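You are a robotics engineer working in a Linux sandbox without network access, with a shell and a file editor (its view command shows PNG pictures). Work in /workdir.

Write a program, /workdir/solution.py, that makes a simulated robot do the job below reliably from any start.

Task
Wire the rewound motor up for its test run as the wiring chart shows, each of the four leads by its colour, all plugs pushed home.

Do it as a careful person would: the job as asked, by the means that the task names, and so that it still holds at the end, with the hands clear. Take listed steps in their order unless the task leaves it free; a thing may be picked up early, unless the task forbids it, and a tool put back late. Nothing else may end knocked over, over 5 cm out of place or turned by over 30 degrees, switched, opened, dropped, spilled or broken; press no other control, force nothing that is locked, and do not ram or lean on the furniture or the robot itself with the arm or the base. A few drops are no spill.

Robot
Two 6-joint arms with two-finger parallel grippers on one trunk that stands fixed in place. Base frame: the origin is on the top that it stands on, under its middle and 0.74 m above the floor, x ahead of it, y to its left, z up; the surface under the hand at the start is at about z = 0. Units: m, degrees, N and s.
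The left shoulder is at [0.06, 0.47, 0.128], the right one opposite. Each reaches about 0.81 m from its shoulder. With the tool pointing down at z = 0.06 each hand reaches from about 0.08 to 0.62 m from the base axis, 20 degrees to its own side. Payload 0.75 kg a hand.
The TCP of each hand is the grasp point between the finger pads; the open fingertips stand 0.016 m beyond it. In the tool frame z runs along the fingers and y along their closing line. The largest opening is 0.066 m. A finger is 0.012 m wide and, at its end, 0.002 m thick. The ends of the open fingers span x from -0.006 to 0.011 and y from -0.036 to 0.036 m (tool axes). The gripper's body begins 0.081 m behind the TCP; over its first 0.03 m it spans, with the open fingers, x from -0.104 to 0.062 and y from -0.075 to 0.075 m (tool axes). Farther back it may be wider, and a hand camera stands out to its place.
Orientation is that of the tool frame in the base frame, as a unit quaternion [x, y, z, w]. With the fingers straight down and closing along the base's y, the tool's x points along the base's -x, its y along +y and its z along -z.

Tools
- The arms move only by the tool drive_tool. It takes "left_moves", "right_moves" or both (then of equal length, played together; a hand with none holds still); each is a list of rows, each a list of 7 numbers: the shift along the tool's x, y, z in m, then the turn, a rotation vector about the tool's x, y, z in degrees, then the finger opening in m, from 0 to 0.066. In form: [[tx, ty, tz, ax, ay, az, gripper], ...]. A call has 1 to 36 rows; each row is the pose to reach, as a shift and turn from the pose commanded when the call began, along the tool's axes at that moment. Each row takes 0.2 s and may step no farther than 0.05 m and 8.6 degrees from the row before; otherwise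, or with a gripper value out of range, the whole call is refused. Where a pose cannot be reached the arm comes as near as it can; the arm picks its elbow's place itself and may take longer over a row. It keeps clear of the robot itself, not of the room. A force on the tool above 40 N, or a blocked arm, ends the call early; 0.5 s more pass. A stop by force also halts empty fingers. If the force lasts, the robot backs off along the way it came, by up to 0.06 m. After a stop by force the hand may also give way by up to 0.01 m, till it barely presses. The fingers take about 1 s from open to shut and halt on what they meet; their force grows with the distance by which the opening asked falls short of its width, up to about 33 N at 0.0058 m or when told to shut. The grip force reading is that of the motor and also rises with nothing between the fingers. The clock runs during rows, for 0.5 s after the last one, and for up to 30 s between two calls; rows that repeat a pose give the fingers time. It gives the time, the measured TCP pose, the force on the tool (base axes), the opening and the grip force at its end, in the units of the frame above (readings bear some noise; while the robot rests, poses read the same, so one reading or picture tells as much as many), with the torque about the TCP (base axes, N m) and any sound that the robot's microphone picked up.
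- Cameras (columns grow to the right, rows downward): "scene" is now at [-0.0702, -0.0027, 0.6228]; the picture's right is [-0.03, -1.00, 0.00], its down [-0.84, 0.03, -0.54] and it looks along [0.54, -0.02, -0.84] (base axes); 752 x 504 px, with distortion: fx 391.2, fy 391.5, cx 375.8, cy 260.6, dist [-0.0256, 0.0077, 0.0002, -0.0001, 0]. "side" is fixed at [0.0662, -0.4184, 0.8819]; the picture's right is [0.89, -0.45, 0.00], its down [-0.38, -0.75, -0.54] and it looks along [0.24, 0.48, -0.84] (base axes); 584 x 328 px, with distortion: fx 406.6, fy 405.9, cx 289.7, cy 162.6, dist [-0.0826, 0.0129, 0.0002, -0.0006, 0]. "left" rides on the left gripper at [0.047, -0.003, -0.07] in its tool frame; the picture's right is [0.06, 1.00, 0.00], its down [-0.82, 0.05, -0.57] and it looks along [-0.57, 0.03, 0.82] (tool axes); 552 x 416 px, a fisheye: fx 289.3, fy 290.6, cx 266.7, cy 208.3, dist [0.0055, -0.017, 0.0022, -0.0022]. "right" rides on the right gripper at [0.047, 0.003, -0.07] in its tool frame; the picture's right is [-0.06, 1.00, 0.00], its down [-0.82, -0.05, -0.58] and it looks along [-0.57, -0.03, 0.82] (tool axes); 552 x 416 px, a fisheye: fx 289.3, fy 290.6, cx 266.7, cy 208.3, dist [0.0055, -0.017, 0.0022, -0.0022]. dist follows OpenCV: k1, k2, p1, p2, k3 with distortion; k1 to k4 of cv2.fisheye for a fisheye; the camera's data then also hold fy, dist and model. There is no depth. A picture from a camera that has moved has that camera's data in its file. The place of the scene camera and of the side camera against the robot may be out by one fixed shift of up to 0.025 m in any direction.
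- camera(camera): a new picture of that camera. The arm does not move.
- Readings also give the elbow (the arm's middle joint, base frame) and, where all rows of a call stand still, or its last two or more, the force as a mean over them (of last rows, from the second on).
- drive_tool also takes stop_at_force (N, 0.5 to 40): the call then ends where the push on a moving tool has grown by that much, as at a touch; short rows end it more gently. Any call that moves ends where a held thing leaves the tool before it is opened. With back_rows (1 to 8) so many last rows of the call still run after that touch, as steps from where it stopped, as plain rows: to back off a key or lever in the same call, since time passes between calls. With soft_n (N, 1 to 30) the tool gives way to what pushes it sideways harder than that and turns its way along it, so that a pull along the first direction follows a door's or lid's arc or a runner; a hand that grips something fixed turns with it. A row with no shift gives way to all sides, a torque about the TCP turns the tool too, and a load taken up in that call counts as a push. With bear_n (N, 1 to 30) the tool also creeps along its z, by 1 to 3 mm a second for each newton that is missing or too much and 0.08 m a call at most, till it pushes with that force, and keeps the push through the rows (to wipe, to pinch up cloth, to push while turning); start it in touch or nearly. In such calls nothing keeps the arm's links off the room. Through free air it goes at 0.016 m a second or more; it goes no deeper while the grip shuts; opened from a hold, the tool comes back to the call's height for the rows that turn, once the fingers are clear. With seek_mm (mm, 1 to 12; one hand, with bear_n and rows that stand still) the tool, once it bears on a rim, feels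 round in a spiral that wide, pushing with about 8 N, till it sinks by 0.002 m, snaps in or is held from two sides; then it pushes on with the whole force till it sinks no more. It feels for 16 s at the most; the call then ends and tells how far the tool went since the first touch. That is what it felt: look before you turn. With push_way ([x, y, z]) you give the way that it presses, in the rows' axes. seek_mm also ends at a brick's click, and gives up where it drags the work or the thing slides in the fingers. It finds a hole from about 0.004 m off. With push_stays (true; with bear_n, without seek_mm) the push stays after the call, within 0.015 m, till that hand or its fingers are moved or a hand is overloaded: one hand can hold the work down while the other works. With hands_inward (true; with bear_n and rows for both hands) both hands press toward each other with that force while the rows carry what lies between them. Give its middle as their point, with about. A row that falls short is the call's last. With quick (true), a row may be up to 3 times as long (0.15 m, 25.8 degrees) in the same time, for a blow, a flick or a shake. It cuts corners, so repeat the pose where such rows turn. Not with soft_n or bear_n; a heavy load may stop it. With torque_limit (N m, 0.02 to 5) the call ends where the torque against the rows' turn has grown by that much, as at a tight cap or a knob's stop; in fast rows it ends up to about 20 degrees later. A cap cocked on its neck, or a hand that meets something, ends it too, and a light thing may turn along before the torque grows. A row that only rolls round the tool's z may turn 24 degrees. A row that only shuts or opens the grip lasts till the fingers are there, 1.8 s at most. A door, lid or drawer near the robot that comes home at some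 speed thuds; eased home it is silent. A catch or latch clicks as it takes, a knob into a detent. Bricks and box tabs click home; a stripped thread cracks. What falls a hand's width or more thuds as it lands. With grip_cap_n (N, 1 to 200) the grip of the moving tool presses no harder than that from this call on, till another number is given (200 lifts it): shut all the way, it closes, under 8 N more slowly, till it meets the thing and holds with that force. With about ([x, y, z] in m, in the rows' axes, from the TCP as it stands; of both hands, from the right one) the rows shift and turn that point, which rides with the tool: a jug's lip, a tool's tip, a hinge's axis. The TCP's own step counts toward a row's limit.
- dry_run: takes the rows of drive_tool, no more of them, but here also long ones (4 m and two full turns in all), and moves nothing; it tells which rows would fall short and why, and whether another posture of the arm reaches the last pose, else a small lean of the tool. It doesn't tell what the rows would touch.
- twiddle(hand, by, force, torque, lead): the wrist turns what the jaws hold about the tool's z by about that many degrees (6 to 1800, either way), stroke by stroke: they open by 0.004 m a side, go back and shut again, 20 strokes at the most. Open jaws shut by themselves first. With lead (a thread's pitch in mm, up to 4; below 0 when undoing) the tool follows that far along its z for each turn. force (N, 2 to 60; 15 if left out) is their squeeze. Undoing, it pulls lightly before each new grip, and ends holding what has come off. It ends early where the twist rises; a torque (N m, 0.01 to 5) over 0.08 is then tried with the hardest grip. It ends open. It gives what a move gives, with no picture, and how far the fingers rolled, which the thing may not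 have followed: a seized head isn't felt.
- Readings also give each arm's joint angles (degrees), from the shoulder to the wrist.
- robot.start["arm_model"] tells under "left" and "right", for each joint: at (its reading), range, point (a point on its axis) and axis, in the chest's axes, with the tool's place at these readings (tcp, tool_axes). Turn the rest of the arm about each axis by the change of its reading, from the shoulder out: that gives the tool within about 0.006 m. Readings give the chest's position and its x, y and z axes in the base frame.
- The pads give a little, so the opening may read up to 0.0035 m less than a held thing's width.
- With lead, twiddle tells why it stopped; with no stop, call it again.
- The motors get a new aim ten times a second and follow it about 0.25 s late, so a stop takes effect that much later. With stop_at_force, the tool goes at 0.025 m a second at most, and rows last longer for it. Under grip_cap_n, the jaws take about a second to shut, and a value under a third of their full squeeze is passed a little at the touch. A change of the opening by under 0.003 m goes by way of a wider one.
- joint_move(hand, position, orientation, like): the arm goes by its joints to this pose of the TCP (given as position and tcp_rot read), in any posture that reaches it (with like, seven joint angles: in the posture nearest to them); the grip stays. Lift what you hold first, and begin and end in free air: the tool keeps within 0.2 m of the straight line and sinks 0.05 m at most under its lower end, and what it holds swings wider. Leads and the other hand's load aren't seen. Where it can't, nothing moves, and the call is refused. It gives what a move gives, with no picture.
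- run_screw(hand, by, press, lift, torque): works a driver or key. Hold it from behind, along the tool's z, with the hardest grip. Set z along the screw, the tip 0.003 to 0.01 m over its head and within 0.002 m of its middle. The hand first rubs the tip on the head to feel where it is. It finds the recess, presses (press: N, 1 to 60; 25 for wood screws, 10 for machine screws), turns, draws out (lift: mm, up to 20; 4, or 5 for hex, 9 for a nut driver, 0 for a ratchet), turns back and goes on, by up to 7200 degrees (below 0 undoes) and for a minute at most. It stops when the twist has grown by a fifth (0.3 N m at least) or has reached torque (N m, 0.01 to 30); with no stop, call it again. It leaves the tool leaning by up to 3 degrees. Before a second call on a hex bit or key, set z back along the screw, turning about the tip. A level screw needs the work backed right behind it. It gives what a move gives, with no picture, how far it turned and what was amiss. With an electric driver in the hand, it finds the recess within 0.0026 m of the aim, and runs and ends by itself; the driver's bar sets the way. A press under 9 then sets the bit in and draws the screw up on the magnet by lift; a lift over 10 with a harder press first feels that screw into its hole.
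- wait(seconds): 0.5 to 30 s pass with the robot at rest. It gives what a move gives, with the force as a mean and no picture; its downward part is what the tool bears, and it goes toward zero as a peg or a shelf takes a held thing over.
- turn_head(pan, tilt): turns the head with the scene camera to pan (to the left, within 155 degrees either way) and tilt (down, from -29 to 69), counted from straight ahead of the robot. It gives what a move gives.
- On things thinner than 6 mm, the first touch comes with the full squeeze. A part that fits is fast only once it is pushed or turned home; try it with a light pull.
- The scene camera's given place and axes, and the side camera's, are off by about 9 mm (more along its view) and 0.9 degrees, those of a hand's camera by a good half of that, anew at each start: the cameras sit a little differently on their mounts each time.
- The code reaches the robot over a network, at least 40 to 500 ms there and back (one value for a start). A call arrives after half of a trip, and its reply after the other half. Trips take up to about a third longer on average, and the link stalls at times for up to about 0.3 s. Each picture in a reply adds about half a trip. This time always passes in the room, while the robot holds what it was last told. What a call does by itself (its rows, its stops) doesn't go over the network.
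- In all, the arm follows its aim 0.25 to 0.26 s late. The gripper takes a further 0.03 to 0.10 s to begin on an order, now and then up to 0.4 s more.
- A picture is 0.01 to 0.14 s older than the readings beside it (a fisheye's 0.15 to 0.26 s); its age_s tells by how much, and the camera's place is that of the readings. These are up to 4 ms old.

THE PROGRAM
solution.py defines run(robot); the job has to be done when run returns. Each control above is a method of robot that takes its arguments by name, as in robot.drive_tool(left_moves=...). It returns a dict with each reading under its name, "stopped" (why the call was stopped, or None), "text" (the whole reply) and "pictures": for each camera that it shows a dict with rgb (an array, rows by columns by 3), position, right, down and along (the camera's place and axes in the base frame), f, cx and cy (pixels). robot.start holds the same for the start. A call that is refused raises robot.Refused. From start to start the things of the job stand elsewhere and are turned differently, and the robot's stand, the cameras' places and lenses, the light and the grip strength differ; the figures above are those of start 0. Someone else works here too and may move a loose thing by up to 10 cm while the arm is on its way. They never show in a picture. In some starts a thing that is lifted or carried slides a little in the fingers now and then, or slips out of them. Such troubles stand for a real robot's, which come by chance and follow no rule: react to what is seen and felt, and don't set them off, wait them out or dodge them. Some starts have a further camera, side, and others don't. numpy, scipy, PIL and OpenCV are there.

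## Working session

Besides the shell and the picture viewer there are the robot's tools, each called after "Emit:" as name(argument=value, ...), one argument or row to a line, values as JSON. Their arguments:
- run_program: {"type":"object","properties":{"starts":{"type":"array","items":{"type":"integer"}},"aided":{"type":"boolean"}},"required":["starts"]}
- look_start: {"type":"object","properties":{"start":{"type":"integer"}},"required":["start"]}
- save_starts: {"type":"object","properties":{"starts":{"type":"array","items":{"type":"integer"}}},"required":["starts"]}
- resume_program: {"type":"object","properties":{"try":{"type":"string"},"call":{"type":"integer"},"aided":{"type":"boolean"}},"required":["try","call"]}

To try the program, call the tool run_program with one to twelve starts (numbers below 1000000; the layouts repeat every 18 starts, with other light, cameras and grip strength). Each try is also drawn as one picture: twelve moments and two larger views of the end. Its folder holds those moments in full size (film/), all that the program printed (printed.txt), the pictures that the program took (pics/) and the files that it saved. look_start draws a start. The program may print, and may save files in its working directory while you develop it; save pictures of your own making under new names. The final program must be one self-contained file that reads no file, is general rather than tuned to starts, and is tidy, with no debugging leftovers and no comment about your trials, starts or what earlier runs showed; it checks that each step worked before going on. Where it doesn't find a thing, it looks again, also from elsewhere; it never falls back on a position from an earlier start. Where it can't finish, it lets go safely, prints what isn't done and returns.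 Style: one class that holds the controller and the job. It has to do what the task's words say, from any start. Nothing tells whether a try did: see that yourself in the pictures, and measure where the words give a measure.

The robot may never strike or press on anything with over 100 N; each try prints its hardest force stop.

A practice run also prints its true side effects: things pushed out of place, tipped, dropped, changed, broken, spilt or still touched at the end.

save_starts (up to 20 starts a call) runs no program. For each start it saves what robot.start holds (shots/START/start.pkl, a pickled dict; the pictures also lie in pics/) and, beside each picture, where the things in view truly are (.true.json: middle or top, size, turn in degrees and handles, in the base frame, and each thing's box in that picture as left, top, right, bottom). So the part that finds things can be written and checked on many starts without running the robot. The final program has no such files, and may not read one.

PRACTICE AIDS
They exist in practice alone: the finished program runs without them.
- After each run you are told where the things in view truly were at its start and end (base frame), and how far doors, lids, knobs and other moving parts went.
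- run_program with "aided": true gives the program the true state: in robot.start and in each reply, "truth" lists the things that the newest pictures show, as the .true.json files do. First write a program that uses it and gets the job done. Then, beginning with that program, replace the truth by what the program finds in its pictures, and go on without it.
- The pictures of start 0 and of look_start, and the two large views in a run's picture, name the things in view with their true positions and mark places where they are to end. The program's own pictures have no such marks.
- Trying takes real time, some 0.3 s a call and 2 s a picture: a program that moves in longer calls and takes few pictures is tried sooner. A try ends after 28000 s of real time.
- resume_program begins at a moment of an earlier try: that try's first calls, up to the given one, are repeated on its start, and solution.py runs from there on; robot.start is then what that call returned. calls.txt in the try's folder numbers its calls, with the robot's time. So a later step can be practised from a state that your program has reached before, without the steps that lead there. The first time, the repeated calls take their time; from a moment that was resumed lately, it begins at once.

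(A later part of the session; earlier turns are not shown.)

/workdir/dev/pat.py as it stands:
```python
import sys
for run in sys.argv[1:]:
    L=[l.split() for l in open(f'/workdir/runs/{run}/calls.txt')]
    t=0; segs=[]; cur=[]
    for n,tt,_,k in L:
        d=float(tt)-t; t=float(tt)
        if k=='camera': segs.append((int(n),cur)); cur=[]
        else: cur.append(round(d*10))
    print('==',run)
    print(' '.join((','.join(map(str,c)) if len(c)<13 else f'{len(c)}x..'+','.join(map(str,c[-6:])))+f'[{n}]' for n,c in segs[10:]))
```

Emit:
run_program(
  starts=[2710,2712,2714,2715,2716,2717,45010,45012,45014,45015,45016,45017],
  aided=false,
)

```text
start 2710: the program ran to its end; ended at 652 s after 407 calls; force stops 0; side effects: none; picture: runs/038_start2710/film.png
truly, at the start (base frame, m): red test lead middle [0.362, 0.214, 0.003]; red test plug middle [0.262, 0.236, 0.006], turned -103.0 degrees; red test plug middle [0.253, 0.196, 0.006], turned -103.0 degrees; black test lead middle [0.276, 0.281, 0.003]; black test plug middle [0.181, 0.333, 0.006], turned -108.0 degrees; black test plug middle [0.168, 0.293, 0.006], turned -108.0 degrees; yellow test lead middle [0.363, -0.439, 0.003]; yellow test plug middle [0.264, -0.393, 0.006], turned -104.0 degrees; yellow test plug middle [0.254, -0.434, 0.006], turned -104.0 degrees; blue test lead middle [0.465, -0.326, 0.003]; blue test plug middle [0.368, -0.278, 0.006], turned -105.0 degrees; blue test plug middle [0.357, -0.319, 0.006], turned -105.0 degrees; wiring chart middle [0.619, -0.02, 0.133], turned -90.0 degrees
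truly, at the end (base frame, m): red test lead middle [0.282, 0.109, 0.071]; red test plug middle [0.285, 0.161, 0.052], turned -88.0 degrees; red test plug middle [0.272, -0.002, 0.052], turned 90.0 degrees; black test lead middle [0.307, 0.073, 0.142]; black test plug middle [0.272, 0.034, 0.052], turned -155.0 degrees; black test plug middle [0.285, 0.119, 0.052], turned -100.0 degrees; yellow test lead middle [0.305, -0.098, 0.136]; yellow test plug middle [0.283, -0.159, 0.052], turned -83.0 degrees; yellow test plug middle [0.272, -0.038, 0.052], turned -21.0 degrees; blue test lead middle [0.304, -0.136, 0.134]; blue test plug middle [0.283, -0.201, 0.052], turned -81.0 degrees; blue test plug middle [0.272, -0.074, 0.052], turned -36.0 degrees
All four leads are wired as the chart shows, and all plugs are home.

start 2712: the program ran to its end; ended at 479 s after 381 calls; force stops 0; side effects: none; picture: runs/038_start2712/film.png
truly, at the start (base frame, m): red test lead middle [0.348, 0.335, 0.003]; red test plug middle [0.24, 0.308, 0.006], turned -54.0 degrees; red test plug middle [0.265, 0.274, 0.006], turned -54.0 degrees; black test lead middle [0.409, 0.401, 0.003]; black test plug middle [0.302, 0.415, 0.006], turned -86.0 degrees; black test plug middle [0.305, 0.373, 0.006], turned -86.0 degrees; yellow test lead middle [0.273, -0.313, 0.003]; yellow test plug middle [0.17, -0.281, 0.006], turned -96.0 degrees; yellow test plug middle [0.165, -0.322, 0.006], turned -96.0 degrees; blue test lead middle [0.384, -0.271, 0.003]; blue test plug middle [0.288, -0.221, 0.006], turned -106.0 degrees; blue test plug middle [0.276, -0.261, 0.006], turned -106.0 degrees; wiring chart middle [0.604, -0.042, 0.133], turned -92.0 degrees
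truly, at the end (base frame, m): red test lead middle [0.316, 0.121, 0.094]; red test plug middle [0.285, 0.211, 0.052], turned -98.0 degrees; red test plug middle [0.272, 0.048, 0.052], turned -14.0 degrees; black test lead middle [0.312, 0.122, 0.139]; black test plug middle [0.272, 0.084, 0.052], turned -140.0 degrees; black test plug middle [0.285, 0.169, 0.052], turned -99.0 degrees; yellow test lead middle [0.308, -0.047, 0.134]; yellow test plug middle [0.283, -0.109, 0.052], turned -81.0 degrees; yellow test plug middle [0.272, 0.012, 0.052], turned -11.0 degrees; blue test lead middle [0.312, -0.084, 0.118]; blue test plug middle [0.272, -0.024, 0.052], turned -158.0 degrees; blue test plug middle [0.283, -0.151, 0.052], turned -85.0 degrees; slot insulator middle [0.231, 0.556, 0.028], turned 0.0 degrees; slot insulator middle [0.231, 0.59, 0.028], turned 0.0 degrees; knurled lock nut middle [0.315, 0.58, 0.007], turned -90.0 degrees; slot insulator middle [0.231, 0.624, 0.028], turned 0.0 degrees
All four leads are wired as the chart shows, and all plugs are home.

start 2714: the program ran to its end; ended at 513 s after 406 calls; force stops 0; side effects: none; picture: runs/038_start2714/film.png
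truly, at the start (base frame, m): red test lead middle [0.275, 0.345, 0.003]; red test plug middle [0.168, 0.324, 0.006], turned -65.0 degrees; red test plug middle [0.186, 0.286, 0.006], turned -65.0 degrees; black test lead middle [0.389, 0.45, 0.003]; black test plug middle [0.283, 0.427, 0.006], turned -67.0 degrees; black test plug middle [0.3, 0.389, 0.006], turned -67.0 degrees; yellow test lead middle [0.351, -0.3, 0.003]; yellow test plug middle [0.242, -0.291, 0.006], turned -84.0 degrees; yellow test plug middle [0.247, -0.333, 0.006], turned -84.0 degrees; blue test lead middle [0.244, -0.187, 0.003]; blue test plug middle [0.172, -0.125, 0.006], turned -67.0 degrees; blue test plug middle [0.189, -0.163, 0.006], turned -67.0 degrees; wiring chart middle [0.61, 0.025, 0.133], turned -89.0 degrees
truly, at the end (base frame, m): red test lead middle [0.314, 0.127, 0.114]; red test plug middle [0.272, 0.048, 0.052], turned -161.0 degrees; red test plug middle [0.285, 0.211, 0.052], turned -98.0 degrees; black test lead middle [0.315, 0.122, 0.136]; black test plug middle [0.272, 0.084, 0.052], turned -146.0 degrees; black test plug middle [0.285, 0.169, 0.052], turned -104.0 degrees; yellow test lead middle [0.306, -0.048, 0.136]; yellow test plug middle [0.283, -0.109, 0.052], turned -81.0 degrees; yellow test plug middle [0.272, 0.012, 0.052], turned -16.0 degrees; blue test lead middle [0.234, -0.084, 0.091]; blue test plug middle [0.283, -0.151, 0.052], turned -87.0 degrees; blue test plug middle [0.272, -0.024, 0.052], turned -156.0 degrees; slot insulator middle [0.231, 0.556, 0.028], turned 0.0 degrees; slot insulator middle [0.231, 0.59, 0.028], turned 0.0 degrees; knurled lock nut middle [0.315, 0.58, 0.007], turned -90.0 degrees; slot insulator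 middle [0.231, 0.624, 0.028], turned 0.0 degrees
All four leads are wired as the chart shows, and all plugs are home.

start 2715: the program ran to its end; ended at 473 s after 354 calls; force stops 0; side effects: none; picture: runs/038_start2715/film.png
truly, at the start (base frame, m): red test lead middle [0.273, 0.302, 0.003]; red test plug middle [0.166, 0.286, 0.006], turned -70.0 degrees; red test plug middle [0.18, 0.247, 0.006], turned -70.0 degrees; black test lead middle [0.459, 0.366, 0.003]; black test plug middle [0.351, 0.378, 0.006], turned -85.0 degrees; black test plug middle [0.356, 0.34, 0.006], turned -88.0 degrees; yellow test lead middle [0.448, -0.253, 0.003]; yellow test plug middle [0.35, -0.298, 0.006], turned -54.0 degrees; yellow test plug middle [0.374, -0.332, 0.006], turned -54.0 degrees; blue test lead middle [0.237, -0.215, 0.003]; blue test plug middle [0.139, -0.17, 0.006], turned -103.0 degrees; blue test plug middle [0.129, -0.211, 0.006], turned -103.0 degrees; wiring chart middle [0.608, 0.016, 0.133], turned -90.0 degrees
truly, at the end (base frame, m): red test lead middle [0.31, 0.126, 0.12]; red test plug middle [0.272, 0.048, 0.052], turned -164.0 degrees; red test plug middle [0.285, 0.211, 0.052], turned -99.0 degrees; black test lead middle [0.309, 0.122, 0.14]; black test plug middle [0.272, 0.084, 0.052], turned -143.0 degrees; black test plug middle [0.285, 0.169, 0.052], turned -97.0 degrees; yellow test lead middle [0.306, -0.047, 0.135]; yellow test plug middle [0.283, -0.109, 0.052], turned -83.0 degrees; yellow test plug middle [0.272, 0.012, 0.052], turned -4.0 degrees; blue test lead middle [0.304, -0.087, 0.135]; blue test plug middle [0.283, -0.151, 0.052], turned -77.0 degrees; blue test plug middle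 [0.272, -0.024, 0.052], turned -19.0 degrees; knurled lock nut middle [0.315, 0.58, 0.007], turned -90.0 degrees; black shaft collar middle [0.315, 0.65, 0.01], turned -90.0 degrees; insulator peg board middle [0.23, 0.658, 0.012], turned -90.0 degrees; slot insulator middle [0.231, 0.692, 0.028], turned 0.0 degrees
All four leads are wired as the chart shows, and all plugs are home.

start 2716: the program ran to its end; ended at 600 s after 433 calls; force stops 0; side effects: none; picture: runs/038_start2716/film.png
truly, at the start (base frame, m): red test lead middle [0.239, 0.313, 0.003]; red test plug middle [0.139, 0.269, 0.006], turned -55.0 degrees; red test plug middle [0.163, 0.235, 0.006], turned -55.0 degrees; black test lead middle [0.311, 0.425, 0.003]; black test plug middle [0.202, 0.425, 0.006], turned -79.0 degrees; black test plug middle [0.21, 0.384, 0.006], turned -79.0 degrees; yellow test lead middle [0.385, -0.289, 0.003]; yellow test plug middle [0.276, -0.293, 0.006], turned -77.0 degrees; yellow test plug middle [0.286, -0.334, 0.006], turned -77.0 degrees; blue test lead middle [0.187, -0.241, 0.003]; blue test plug middle [0.112, -0.164, 0.006], turned -125.0 degrees; blue test plug middle [0.088, -0.198, 0.006], turned -125.0 degrees; wiring chart middle [0.561, -0.003, 0.133], turned -91.0 degrees
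truly, at the end (base frame, m): red test lead middle [0.262, 0.127, 0.102]; red test plug middle [0.235, 0.211, 0.052], turned -88.0 degrees; red test plug middle [0.222, 0.048, 0.052], turned -40.0 degrees; black test lead middle [0.26, 0.122, 0.14]; black test plug middle [0.222, 0.084, 0.052], turned -144.0 degrees; black test plug middle [0.235, 0.169, 0.052], turned -98.0 degrees; yellow test lead middle [0.271, -0.043, 0.118]; yellow test plug middle [0.233, -0.109, 0.052], turned -78.0 degrees; yellow test plug middle [0.222, 0.012, 0.052], turned -1.0 degrees; blue test lead middle [0.252, -0.088, 0.135]; blue test plug middle [0.233, -0.151, 0.052], turned -85.0 degrees; blue test plug middle [0.222, -0.024, 0.052], turned -12.0 degrees; slot insulator middle [0.181, 0.556, 0.028], turned 0.0 degrees; knurled lock nut middle [0.265, 0.58, 0.007], turned -90.0 degrees; slot insulator middle [0.181, 0.59, 0.028], turned 0.0 degrees; slot insulator middle [0.181, 0.624, 0.028], turned 0.0 degrees
All four leads are wired as the chart shows, and all plugs are home.

start 2717: the program ran to its end; ended at 511 s after 364 calls; force stops 0; side effects: none; picture: runs/038_start2717/film.png
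truly, at the start (base frame, m): red test lead middle [0.307, 0.279, 0.003]; red test plug middle [0.201, 0.299, 0.006], turned -90.0 degrees; red test plug middle [0.201, 0.257, 0.006], turned -90.0 degrees; black test lead middle [0.435, 0.387, 0.003]; black test plug middle [0.331, 0.42, 0.006], turned -96.0 degrees; black test plug middle [0.327, 0.378, 0.006], turned -96.0 degrees; yellow test lead middle [0.325, -0.296, 0.003]; yellow test plug middle [0.221, -0.326, 0.006], turned -63.0 degrees; yellow test plug middle [0.24, -0.363, 0.006], turned -63.0 degrees; blue test lead middle [0.356, -0.203, 0.016]; blue test plug middle [0.253, -0.236, 0.006], turned -51.0 degrees; blue test plug middle [0.279, -0.268, 0.006], turned -51.0 degrees; wiring chart middle [0.613, -0.088, 0.133], turned -91.0 degrees
truly, at the end (base frame, m): red test lead middle [0.312, 0.126, 0.117]; red test plug middle [0.272, 0.048, 0.052], turned -163.0 degrees; red test plug middle [0.285, 0.211, 0.052], turned -99.0 degrees; black test lead middle [0.311, 0.121, 0.14]; black test plug middle [0.272, 0.084, 0.052], turned -145.0 degrees; black test plug middle [0.285, 0.169, 0.052], turned -99.0 degrees; yellow test lead middle [0.309, -0.046, 0.133]; yellow test plug middle [0.283, -0.109, 0.052], turned -83.0 degrees; yellow test plug middle [0.272, 0.012, 0.052], turned -26.0 degrees; blue test lead middle [0.312, -0.08, 0.113]; blue test plug middle [0.272, -0.024, 0.052], turned -135.0 degrees; blue test plug middle [0.283, -0.151, 0.052], turned -87.0 degrees; slot insulator middle [0.231, 0.556, 0.028], turned 0.0 degrees; slot insulator middle [0.231, 0.59, 0.028], turned 0.0 degrees; knurled lock nut middle [0.315, 0.58, 0.007], turned -90.0 degrees; slot insulator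 middle [0.231, 0.624, 0.028], turned 0.0 degrees
All four leads are wired as the chart shows, and all plugs are home.

start 45010: the program ran to its end; ended at 1212 s after 946 calls; force stops 2, the hardest at 41 N; side effects: none; picture: runs/038_start45010/film.png
truly, at the start (base frame, m): red test lead middle [0.362, 0.214, 0.003]; red test plug middle [0.262, 0.236, 0.006], turned -103.0 degrees; red test plug middle [0.253, 0.196, 0.006], turned -103.0 degrees; black test lead middle [0.276, 0.281, 0.003]; black test plug middle [0.181, 0.333, 0.006], turned -108.0 degrees; black test plug middle [0.168, 0.293, 0.006], turned -108.0 degrees; yellow test lead middle [0.363, -0.439, 0.003]; yellow test plug middle [0.264, -0.393, 0.006], turned -104.0 degrees; yellow test plug middle [0.254, -0.434, 0.006], turned -104.0 degrees; blue test lead middle [0.465, -0.326, 0.003]; blue test plug middle [0.368, -0.278, 0.006], turned -105.0 degrees; blue test plug middle [0.357, -0.318, 0.006], turned -105.0 degrees; wiring chart middle [0.619, -0.02, 0.133], turned -90.0 degrees
truly, at the end (base frame, m): red test lead middle [0.308, 0.087, 0.111]; red test plug middle [0.285, 0.161, 0.052], turned -89.0 degrees; red test plug middle [0.272, -0.002, 0.052], turned -31.0 degrees; black test lead middle [0.305, 0.074, 0.143]; black test plug middle [0.272, 0.034, 0.052], turned -164.0 degrees; black test plug middle [0.285, 0.119, 0.052], turned -96.0 degrees; yellow test lead middle [0.366, -0.438, 0.003]; yellow test plug middle [0.274, -0.375, 0.006], turned -117.0 degrees; yellow test plug middle [0.263, -0.415, 0.006], turned -119.0 degrees; blue test lead middle [0.466, -0.325, 0.003]; blue test plug middle [0.372, -0.27, 0.006],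 turned -111.0 degrees; blue test plug middle [0.361, -0.311, 0.006], turned -111.0 degrees; slot insulator middle [0.231, 0.506, 0.028], turned 0.0 degrees; slot insulator middle [0.231, 0.54, 0.028], turned 0.0 degrees; knurled lock nut middle [0.315, 0.53, 0.007], turned -90.0 degrees; slot insulator middle [0.231, 0.574, 0.028], turned 0.0 degrees
Not done: the yellow lead is not home in CAP A on the capacitor.
Not done: the yellow lead is not home in AUX on the motor.
Not done: the blue lead is not home in CAP B on the capacitor.
Not done: the blue lead is not home in START on the motor.

start 45012: the program ran to its end; ended at 776 s after 518 calls; force stops 0; side effects: none; picture: runs/038_start45012/film.png
truly, at the start (base frame, m): red test lead middle [0.348, 0.335, 0.003]; red test plug middle [0.24, 0.308, 0.006], turned -54.0 degrees; red test plug middle [0.265, 0.274, 0.006], turned -54.0 degrees; black test lead middle [0.409, 0.401, 0.003]; black test plug middle [0.302, 0.415, 0.006], turned -86.0 degrees; black test plug middle [0.305, 0.373, 0.006], turned -86.0 degrees; yellow test lead middle [0.273, -0.313, 0.003]; yellow test plug middle [0.17, -0.281, 0.006], turned -96.0 degrees; yellow test plug middle [0.165, -0.322, 0.006], turned -96.0 degrees; blue test lead middle [0.384, -0.271, 0.003]; blue test plug middle [0.288, -0.221, 0.006], turned -106.0 degrees; blue test plug middle [0.276, -0.261, 0.006], turned -106.0 degrees; wiring chart middle [0.604, -0.042, 0.133], turned -92.0 degrees
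truly, at the end (base frame, m): red test lead middle [0.33, 0.115, 0.107]; red test plug middle [0.285, 0.211, 0.052], turned -95.0 degrees; red test plug middle [0.272, 0.048, 0.052], turned -35.0 degrees; black test lead middle [0.311, 0.121, 0.14]; black test plug middle [0.272, 0.084, 0.052], turned -145.0 degrees; black test plug middle [0.285, 0.169, 0.052], turned -105.0 degrees; yellow test lead middle [0.316, -0.046, 0.127]; yellow test plug middle [0.283, -0.109, 0.052], turned -82.0 degrees; yellow test plug middle [0.272, 0.012, 0.052], turned -9.0 degrees; blue test lead middle [0.316, -0.093, 0.111]; blue test plug middle [0.272, -0.024, 0.052], turned -85.0 degrees; blue test plug middle [0.283, -0.151, 0.052], turned -89.0 degrees; slot insulator middle [0.231, 0.556, 0.028], turned 0.0 degrees; slot insulator middle [0.231, 0.59, 0.028], turned 0.0 degrees; knurled lock nut middle [0.315, 0.58, 0.007], turned -90.0 degrees; slot insulator middle [0.231, 0.624, 0.028], turned 0.0 degrees
All four leads are wired as the chart shows, and all plugs are home.

start 45014: the program ran to its end; ended at 621 s after 437 calls; force stops 0; side effects: none; picture: runs/038_start45014/film.png
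truly, at the start (base frame, m): red test lead middle [0.275, 0.345, 0.003]; red test plug middle [0.168, 0.324, 0.006], turned -65.0 degrees; red test plug middle [0.186, 0.286, 0.006], turned -65.0 degrees; black test lead middle [0.389, 0.45, 0.003]; black test plug middle [0.283, 0.427, 0.006], turned -67.0 degrees; black test plug middle [0.3, 0.389, 0.006], turned -67.0 degrees; yellow test lead middle [0.351, -0.3, 0.003]; yellow test plug middle [0.242, -0.291, 0.006], turned -84.0 degrees; yellow test plug middle [0.247, -0.333, 0.006], turned -84.0 degrees; blue test lead middle [0.244, -0.187, 0.003]; blue test plug middle [0.172, -0.125, 0.006], turned -67.0 degrees; blue test plug middle [0.189, -0.163, 0.006], turned -67.0 degrees; wiring chart middle [0.61, 0.025, 0.133], turned -89.0 degrees
truly, at the end (base frame, m): red test lead middle [0.311, 0.127, 0.119]; red test plug middle [0.272, 0.048, 0.052], turned -161.0 degrees; red test plug middle [0.285, 0.211, 0.052], turned -100.0 degrees; black test lead middle [0.308, 0.123, 0.141]; black test plug middle [0.272, 0.084, 0.052], turned -145.0 degrees; black test plug middle [0.285, 0.169, 0.052], turned -96.0 degrees; yellow test lead middle [0.306, -0.048, 0.135]; yellow test plug middle [0.283, -0.109, 0.052], turned -77.0 degrees; yellow test plug middle [0.272, 0.012, 0.052], turned -10.0 degrees; blue test lead middle [0.257, -0.112, 0.053]; blue test plug middle [0.283, -0.151, 0.052], turned -82.0 degrees; blue test plug middle [0.272, -0.024, 0.052], turned -91.0 degrees; slot insulator middle [0.231, 0.556, 0.028], turned 0.0 degrees; slot insulator middle [0.231, 0.59, 0.028], turned 0.0 degrees; knurled lock nut middle [0.315, 0.58, 0.007], turned -90.0 degrees; slot insulator middle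 [0.231, 0.624, 0.028], turned 0.0 degrees
All four leads are wired as the chart shows, and all plugs are home.

start 45015: the program ran to its end; ended at 506 s after 345 calls; force stops 0; side effects: none; picture: runs/038_start45015/film.png
truly, at the start (base frame, m): red test lead middle [0.273, 0.302, 0.003]; red test plug middle [0.166, 0.286, 0.006], turned -70.0 degrees; red test plug middle [0.18, 0.247, 0.006], turned -70.0 degrees; black test lead middle [0.459, 0.366, 0.003]; black test plug middle [0.351, 0.378, 0.006], turned -85.0 degrees; black test plug middle [0.356, 0.34, 0.006], turned -88.0 degrees; yellow test lead middle [0.448, -0.253, 0.003]; yellow test plug middle [0.35, -0.298, 0.006], turned -54.0 degrees; yellow test plug middle [0.374, -0.332, 0.006], turned -54.0 degrees; blue test lead middle [0.237, -0.215, 0.003]; blue test plug middle [0.139, -0.17, 0.006], turned -103.0 degrees; blue test plug middle [0.129, -0.211, 0.006], turned -103.0 degrees; wiring chart middle [0.608, 0.016, 0.133], turned -90.0 degrees
truly, at the end (base frame, m): red test lead middle [0.31, 0.126, 0.119]; red test plug middle [0.272, 0.048, 0.052], turned -162.0 degrees; red test plug middle [0.285, 0.211, 0.052], turned -97.0 degrees; black test lead middle [0.31, 0.122, 0.14]; black test plug middle [0.272, 0.084, 0.052], turned -145.0 degrees; black test plug middle [0.285, 0.169, 0.052], turned -95.0 degrees; yellow test lead middle [0.306, -0.047, 0.135]; yellow test plug middle [0.283, -0.109, 0.052], turned -82.0 degrees; yellow test plug middle [0.272, 0.012, 0.052], turned -15.0 degrees; blue test lead middle [0.302, -0.088, 0.136]; blue test plug middle [0.283, -0.151, 0.052], turned -86.0 degrees; blue test plug middle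 [0.272, -0.024, 0.052], turned -20.0 degrees; slot insulator middle [0.231, 0.556, 0.028], turned 0.0 degrees; slot insulator middle [0.231, 0.59, 0.028], turned 0.0 degrees; knurled lock nut middle [0.315, 0.58, 0.007], turned -90.0 degrees; slot insulator middle [0.231, 0.624, 0.028], turned 0.0 degrees
All four leads are wired as the chart shows, and all plugs are home.

start 45016: the program ran to its end; ended at 480 s after 378 calls; force stops 0; side effects: none; picture: runs/038_start45016/film.png
truly, at the start (base frame, m): red test lead middle [0.239, 0.313, 0.003]; red test plug middle [0.139, 0.269, 0.006], turned -55.0 degrees; red test plug middle [0.163, 0.235, 0.006], turned -55.0 degrees; black test lead middle [0.311, 0.425, 0.003]; black test plug middle [0.202, 0.425, 0.006], turned -79.0 degrees; black test plug middle [0.21, 0.384, 0.006], turned -79.0 degrees; yellow test lead middle [0.385, -0.289, 0.003]; yellow test plug middle [0.276, -0.293, 0.006], turned -77.0 degrees; yellow test plug middle [0.286, -0.334, 0.006], turned -77.0 degrees; blue test lead middle [0.187, -0.241, 0.003]; blue test plug middle [0.112, -0.164, 0.006], turned -125.0 degrees; blue test plug middle [0.088, -0.198, 0.006], turned -125.0 degrees; wiring chart middle [0.561, -0.003, 0.133], turned -91.0 degrees
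truly, at the end (base frame, m): red test lead middle [0.266, 0.126, 0.099]; red test plug middle [0.235, 0.211, 0.052], turned -86.0 degrees; red test plug middle [0.222, 0.048, 0.052], turned -1.0 degrees; black test lead middle [0.261, 0.123, 0.139]; black test plug middle [0.222, 0.084, 0.052], turned -146.0 degrees; black test plug middle [0.235, 0.169, 0.052], turned -98.0 degrees; yellow test lead middle [0.27, -0.044, 0.119]; yellow test plug middle [0.233, -0.109, 0.052], turned -90.0 degrees; yellow test plug middle [0.222, 0.012, 0.052], turned -1.0 degrees; blue test lead middle [0.247, -0.088, 0.137]; blue test plug middle [0.233, -0.151, 0.052], turned -85.0 degrees; blue test plug middle [0.222, -0.024, 0.052], turned -2.0 degrees; slot insulator middle [0.181, 0.556, 0.028], turned 0.0 degrees; knurled lock nut middle [0.265, 0.58, 0.007], turned -90.0 degrees; slot insulator middle [0.181, 0.59, 0.028], turned 0.0 degrees; slot insulator middle [0.181, 0.624, 0.028], turned 0.0 degrees
All four leads are wired as the chart shows, and all plugs are home.

start 45017: the program ran to its end; ended at 443 s after 374 calls; force stops 0; side effects: none; picture: runs/038_start45017/film.png
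truly, at the start (base frame, m): red test lead middle [0.307, 0.279, 0.003]; red test plug middle [0.201, 0.299, 0.006], turned -90.0 degrees; red test plug middle [0.201, 0.257, 0.006], turned -90.0 degrees; black test lead middle [0.435, 0.388, 0.003]; black test plug middle [0.331, 0.42, 0.006], turned -96.0 degrees; black test plug middle [0.327, 0.378, 0.006], turned -96.0 degrees; yellow test lead middle [0.325, -0.296, 0.003]; yellow test plug middle [0.221, -0.326, 0.006], turned -63.0 degrees; yellow test plug middle [0.24, -0.363, 0.006], turned -63.0 degrees; blue test lead middle [0.356, -0.203, 0.016]; blue test plug middle [0.253, -0.236, 0.006], turned -51.0 degrees; blue test plug middle [0.279, -0.268, 0.006], turned -51.0 degrees; wiring chart middle [0.613, -0.087, 0.133], turned -91.0 degrees
truly, at the end (base frame, m): red test lead middle [0.31, 0.126, 0.121]; red test plug middle [0.272, 0.048, 0.052], turned -161.0 degrees; red test plug middle [0.285, 0.211, 0.052], turned -94.0 degrees; black test lead middle [0.311, 0.122, 0.139]; black test plug middle [0.272, 0.084, 0.052], turned -139.0 degrees; black test plug middle [0.285, 0.169, 0.052], turned -102.0 degrees; yellow test lead middle [0.31, -0.047, 0.133]; yellow test plug middle [0.283, -0.109, 0.052], turned -81.0 degrees; yellow test plug middle [0.272, 0.012, 0.052], turned -32.0 degrees; blue test lead middle [0.312, -0.085, 0.115]; blue test plug middle [0.272, -0.024, 0.052], turned -137.0 degrees; blue test plug middle [0.283, -0.151, 0.052], turned -78.0 degrees; slot insulator middle [0.231, 0.556, 0.028], turned 0.0 degrees; slot insulator middle [0.231, 0.59, 0.028], turned 0.0 degrees; knurled lock nut middle [0.315, 0.58, 0.007], turned -90.0 degrees; slot insulator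 middle [0.231, 0.624, 0.028], turned 0.0 degrees
All four leads are wired as the chart shows, and all plugs are home.
```

```bash
cd /workdir && ls && wc -l solution.py src/*.py && cat runs/038_start45010/printed.txt | tail -30 && python3 dev/pat.py 038_start45010 | head -80
```

```text
dev
pics
runs
shots
solution.py
src
start0
v
  1603 solution.py
   461 src/a_head.py
    68 src/b0_room.py
   245 src/b_plugs.py
   137 src/c_locate.py
   173 src/d_motion.py
    61 src/e_survey.py
   454 src/f_job.py
     4 src/z_run.py
  3206 total
Not done: the yellow lead is not home in CAP A on the capacitor.
Not done: the yellow lead is not home in AUX on the motor.
Not done: the blue lead is not home in CAP B on the capacitor.
Not done: the blue lead is not home in START on the motor.
== 038_start45010
11,39[21] 31[23] 20[25] 17,12,10,8,9,10,14[33] 60,22[36] 18[38] 20x..11,10,10,10,16,25[59] 56[61] 29[63] 26[65] 37[67] 41[69] 32[71] 46[73] 60,17[76] 14x..10,10,15,58,54,18[91] 59[93] 19[95] 18x..10,10,10,10,16,17[114] 56[116] 25[118] 16[120] 11,12,10,8,11,14[127] 49,12,10,19,38[133] 60,12[136] 13[138] 10,13,10,9,8,9,8,10,15[148] 59,38[151] 19[153] 17x..10,10,11,10,16,16[171] 57[173] 22[175] 13[177] 10,12,11,8,10,14[184] 60,32[187] 20[189] 20x..12,10,10,19,17,16[210] 58[212] 36[214] 13[216] 10,13,10,8,10,14[223] 59,27[226] 22[228] 18x..11,10,10,10,16,27[247] 55,12[250] 29[252] 12[254] 10,12,8,11,16,20[261] 24[263] 12[265] 11,13,8,8,16,21[272] 24[274] 12[276] 9,13,8,8,16,21[283] 23[285] 12[287] 10,12,9,10,16,21[294] 24[296] 13[298] 9,13,8,10,17,20[305] 23[307] 11[309] 10,12,9,11,16,21[316] 23[318] 22[320] 30[322] 36[324] 35[326] 41[328] 39[330] 24[332] 14[334] 10,12,8,11,16,21[341] 24[343] 14[345] 10,8,13,9,10,16,20[353] 25[355] 13[357] 11,12,8,10,17,22[364] 24[366] 15[368] 10,13,8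,10,17,20[375] 24[377] 13[379] 11,12,8,8,17,20[386] 25[388] 14[390] 10,8,12,8,11,16,20[398] 26[400] 22[402] 31[404] 36[406] 35[408] 41[410] 35,50[413] 13[415] 19[417] 13[419] 52,8,9,14[424] 23[426] 12[428] 10,12,8,11,16,20[435] 23[437] 12[439] 10,17,10,16,21[445] 24[447] 12[449] 9,13,8,10,16,21[456] 23[458] 12[460] 10,18,10,16,21[466] 33[468] 12[470] 10,12,9,10,16,30[477] 36[479] 13[481] 10,12,8,12,16,30[488] 23[490] 23[492] 32[494] 36[496] 36[498] 43[500] 39[502] 26[504] 14[506] 11,12,8,11,16,23[513] 25[515] 14[517] 11,12,8,10,17,20[524] 25[526] 15[528] 10,13,8,10,16,21[535] 25[537] 15[539] 11,12,8,10,17,20[546] 26[548] 14[550] 11,9,8,9,8,12,8,11,17,21[561] 25[563] 16[565] 11,12,9,10,16,21[572] 26[574] 24[576] 32[578] 36[580] 36[582] 42[584] 35,51[587] 13[589] 21[591] 16[593] 52,11,8,12[598] 36[600] 13[602] 10,12,9,8,16,31[609] 33[611] 12[613] 11,12,8,10,17,31[620] 35[622] 12[624] 10,12,9,10,16,31[631] 27[633] 13[635] 11,12,9,10,16,23[642] 26[644] 13[646] 10,12,8,10,17,32[653] 28[655] 12[657] 10,12,8,11,16,22[664] 24[666] 24[668] 31[670] 36[672] 36[674] 42[676] 39[678] 26[680] 15[682] 11,9,9,12,9,10,17,20[691] 26[693] 16[695] 11,12,9,10,16,21[702] 25[704] 16[706] 10,12,9,10,16,20[713] 27[715] 15[717] 12,8,8,13,8,10,16,21[726] 25[728] 16[730] 12,12,8,10,16,21[737] 25[739] 15[741] 10,13,8,10,16,21[748] 27[750] 23[752] 32[754] 36[756] 37[758] 41[760] 35,51[763] 13[765] 22[767] 16[769] 52,10,9,15[774] 26[776] 13[778] 10,12,8,13,16,23[785] 25[787] 12[789] 11,12,8,8,16,23[796] 26[798] 12[800] 10,13,8,8,16,23[807] 26[809] 12[811] 12,8,12,8,11,16,22[819] 26[821] 12[823] 10,13,8,10,16,23[830] 37[832] 12[834] 11,12,8,10,16,34[841] 23[843] 25[845] 32[847] 36[849] 36[851] 42[853] 40[855] 26[857] 14[859] 11,13,8,10,16,21[866] 25[868] 14[870] 11,8,13,9,8,16,21[878] 26[880] 15[882] 11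,13,8,10,16,21[889] 25[891] 15[893] 11,12,8,11,16,20[900] 26[902] 16[904] 11,12,10,10,16,21[911] 25[913] 14[915] 11,12,8,11,16,20[922] 28[924] 23[926] 32[928] 39[930] 36[932] 42[934] 35,51[937] 13[939] 19[941] 13[943]
```

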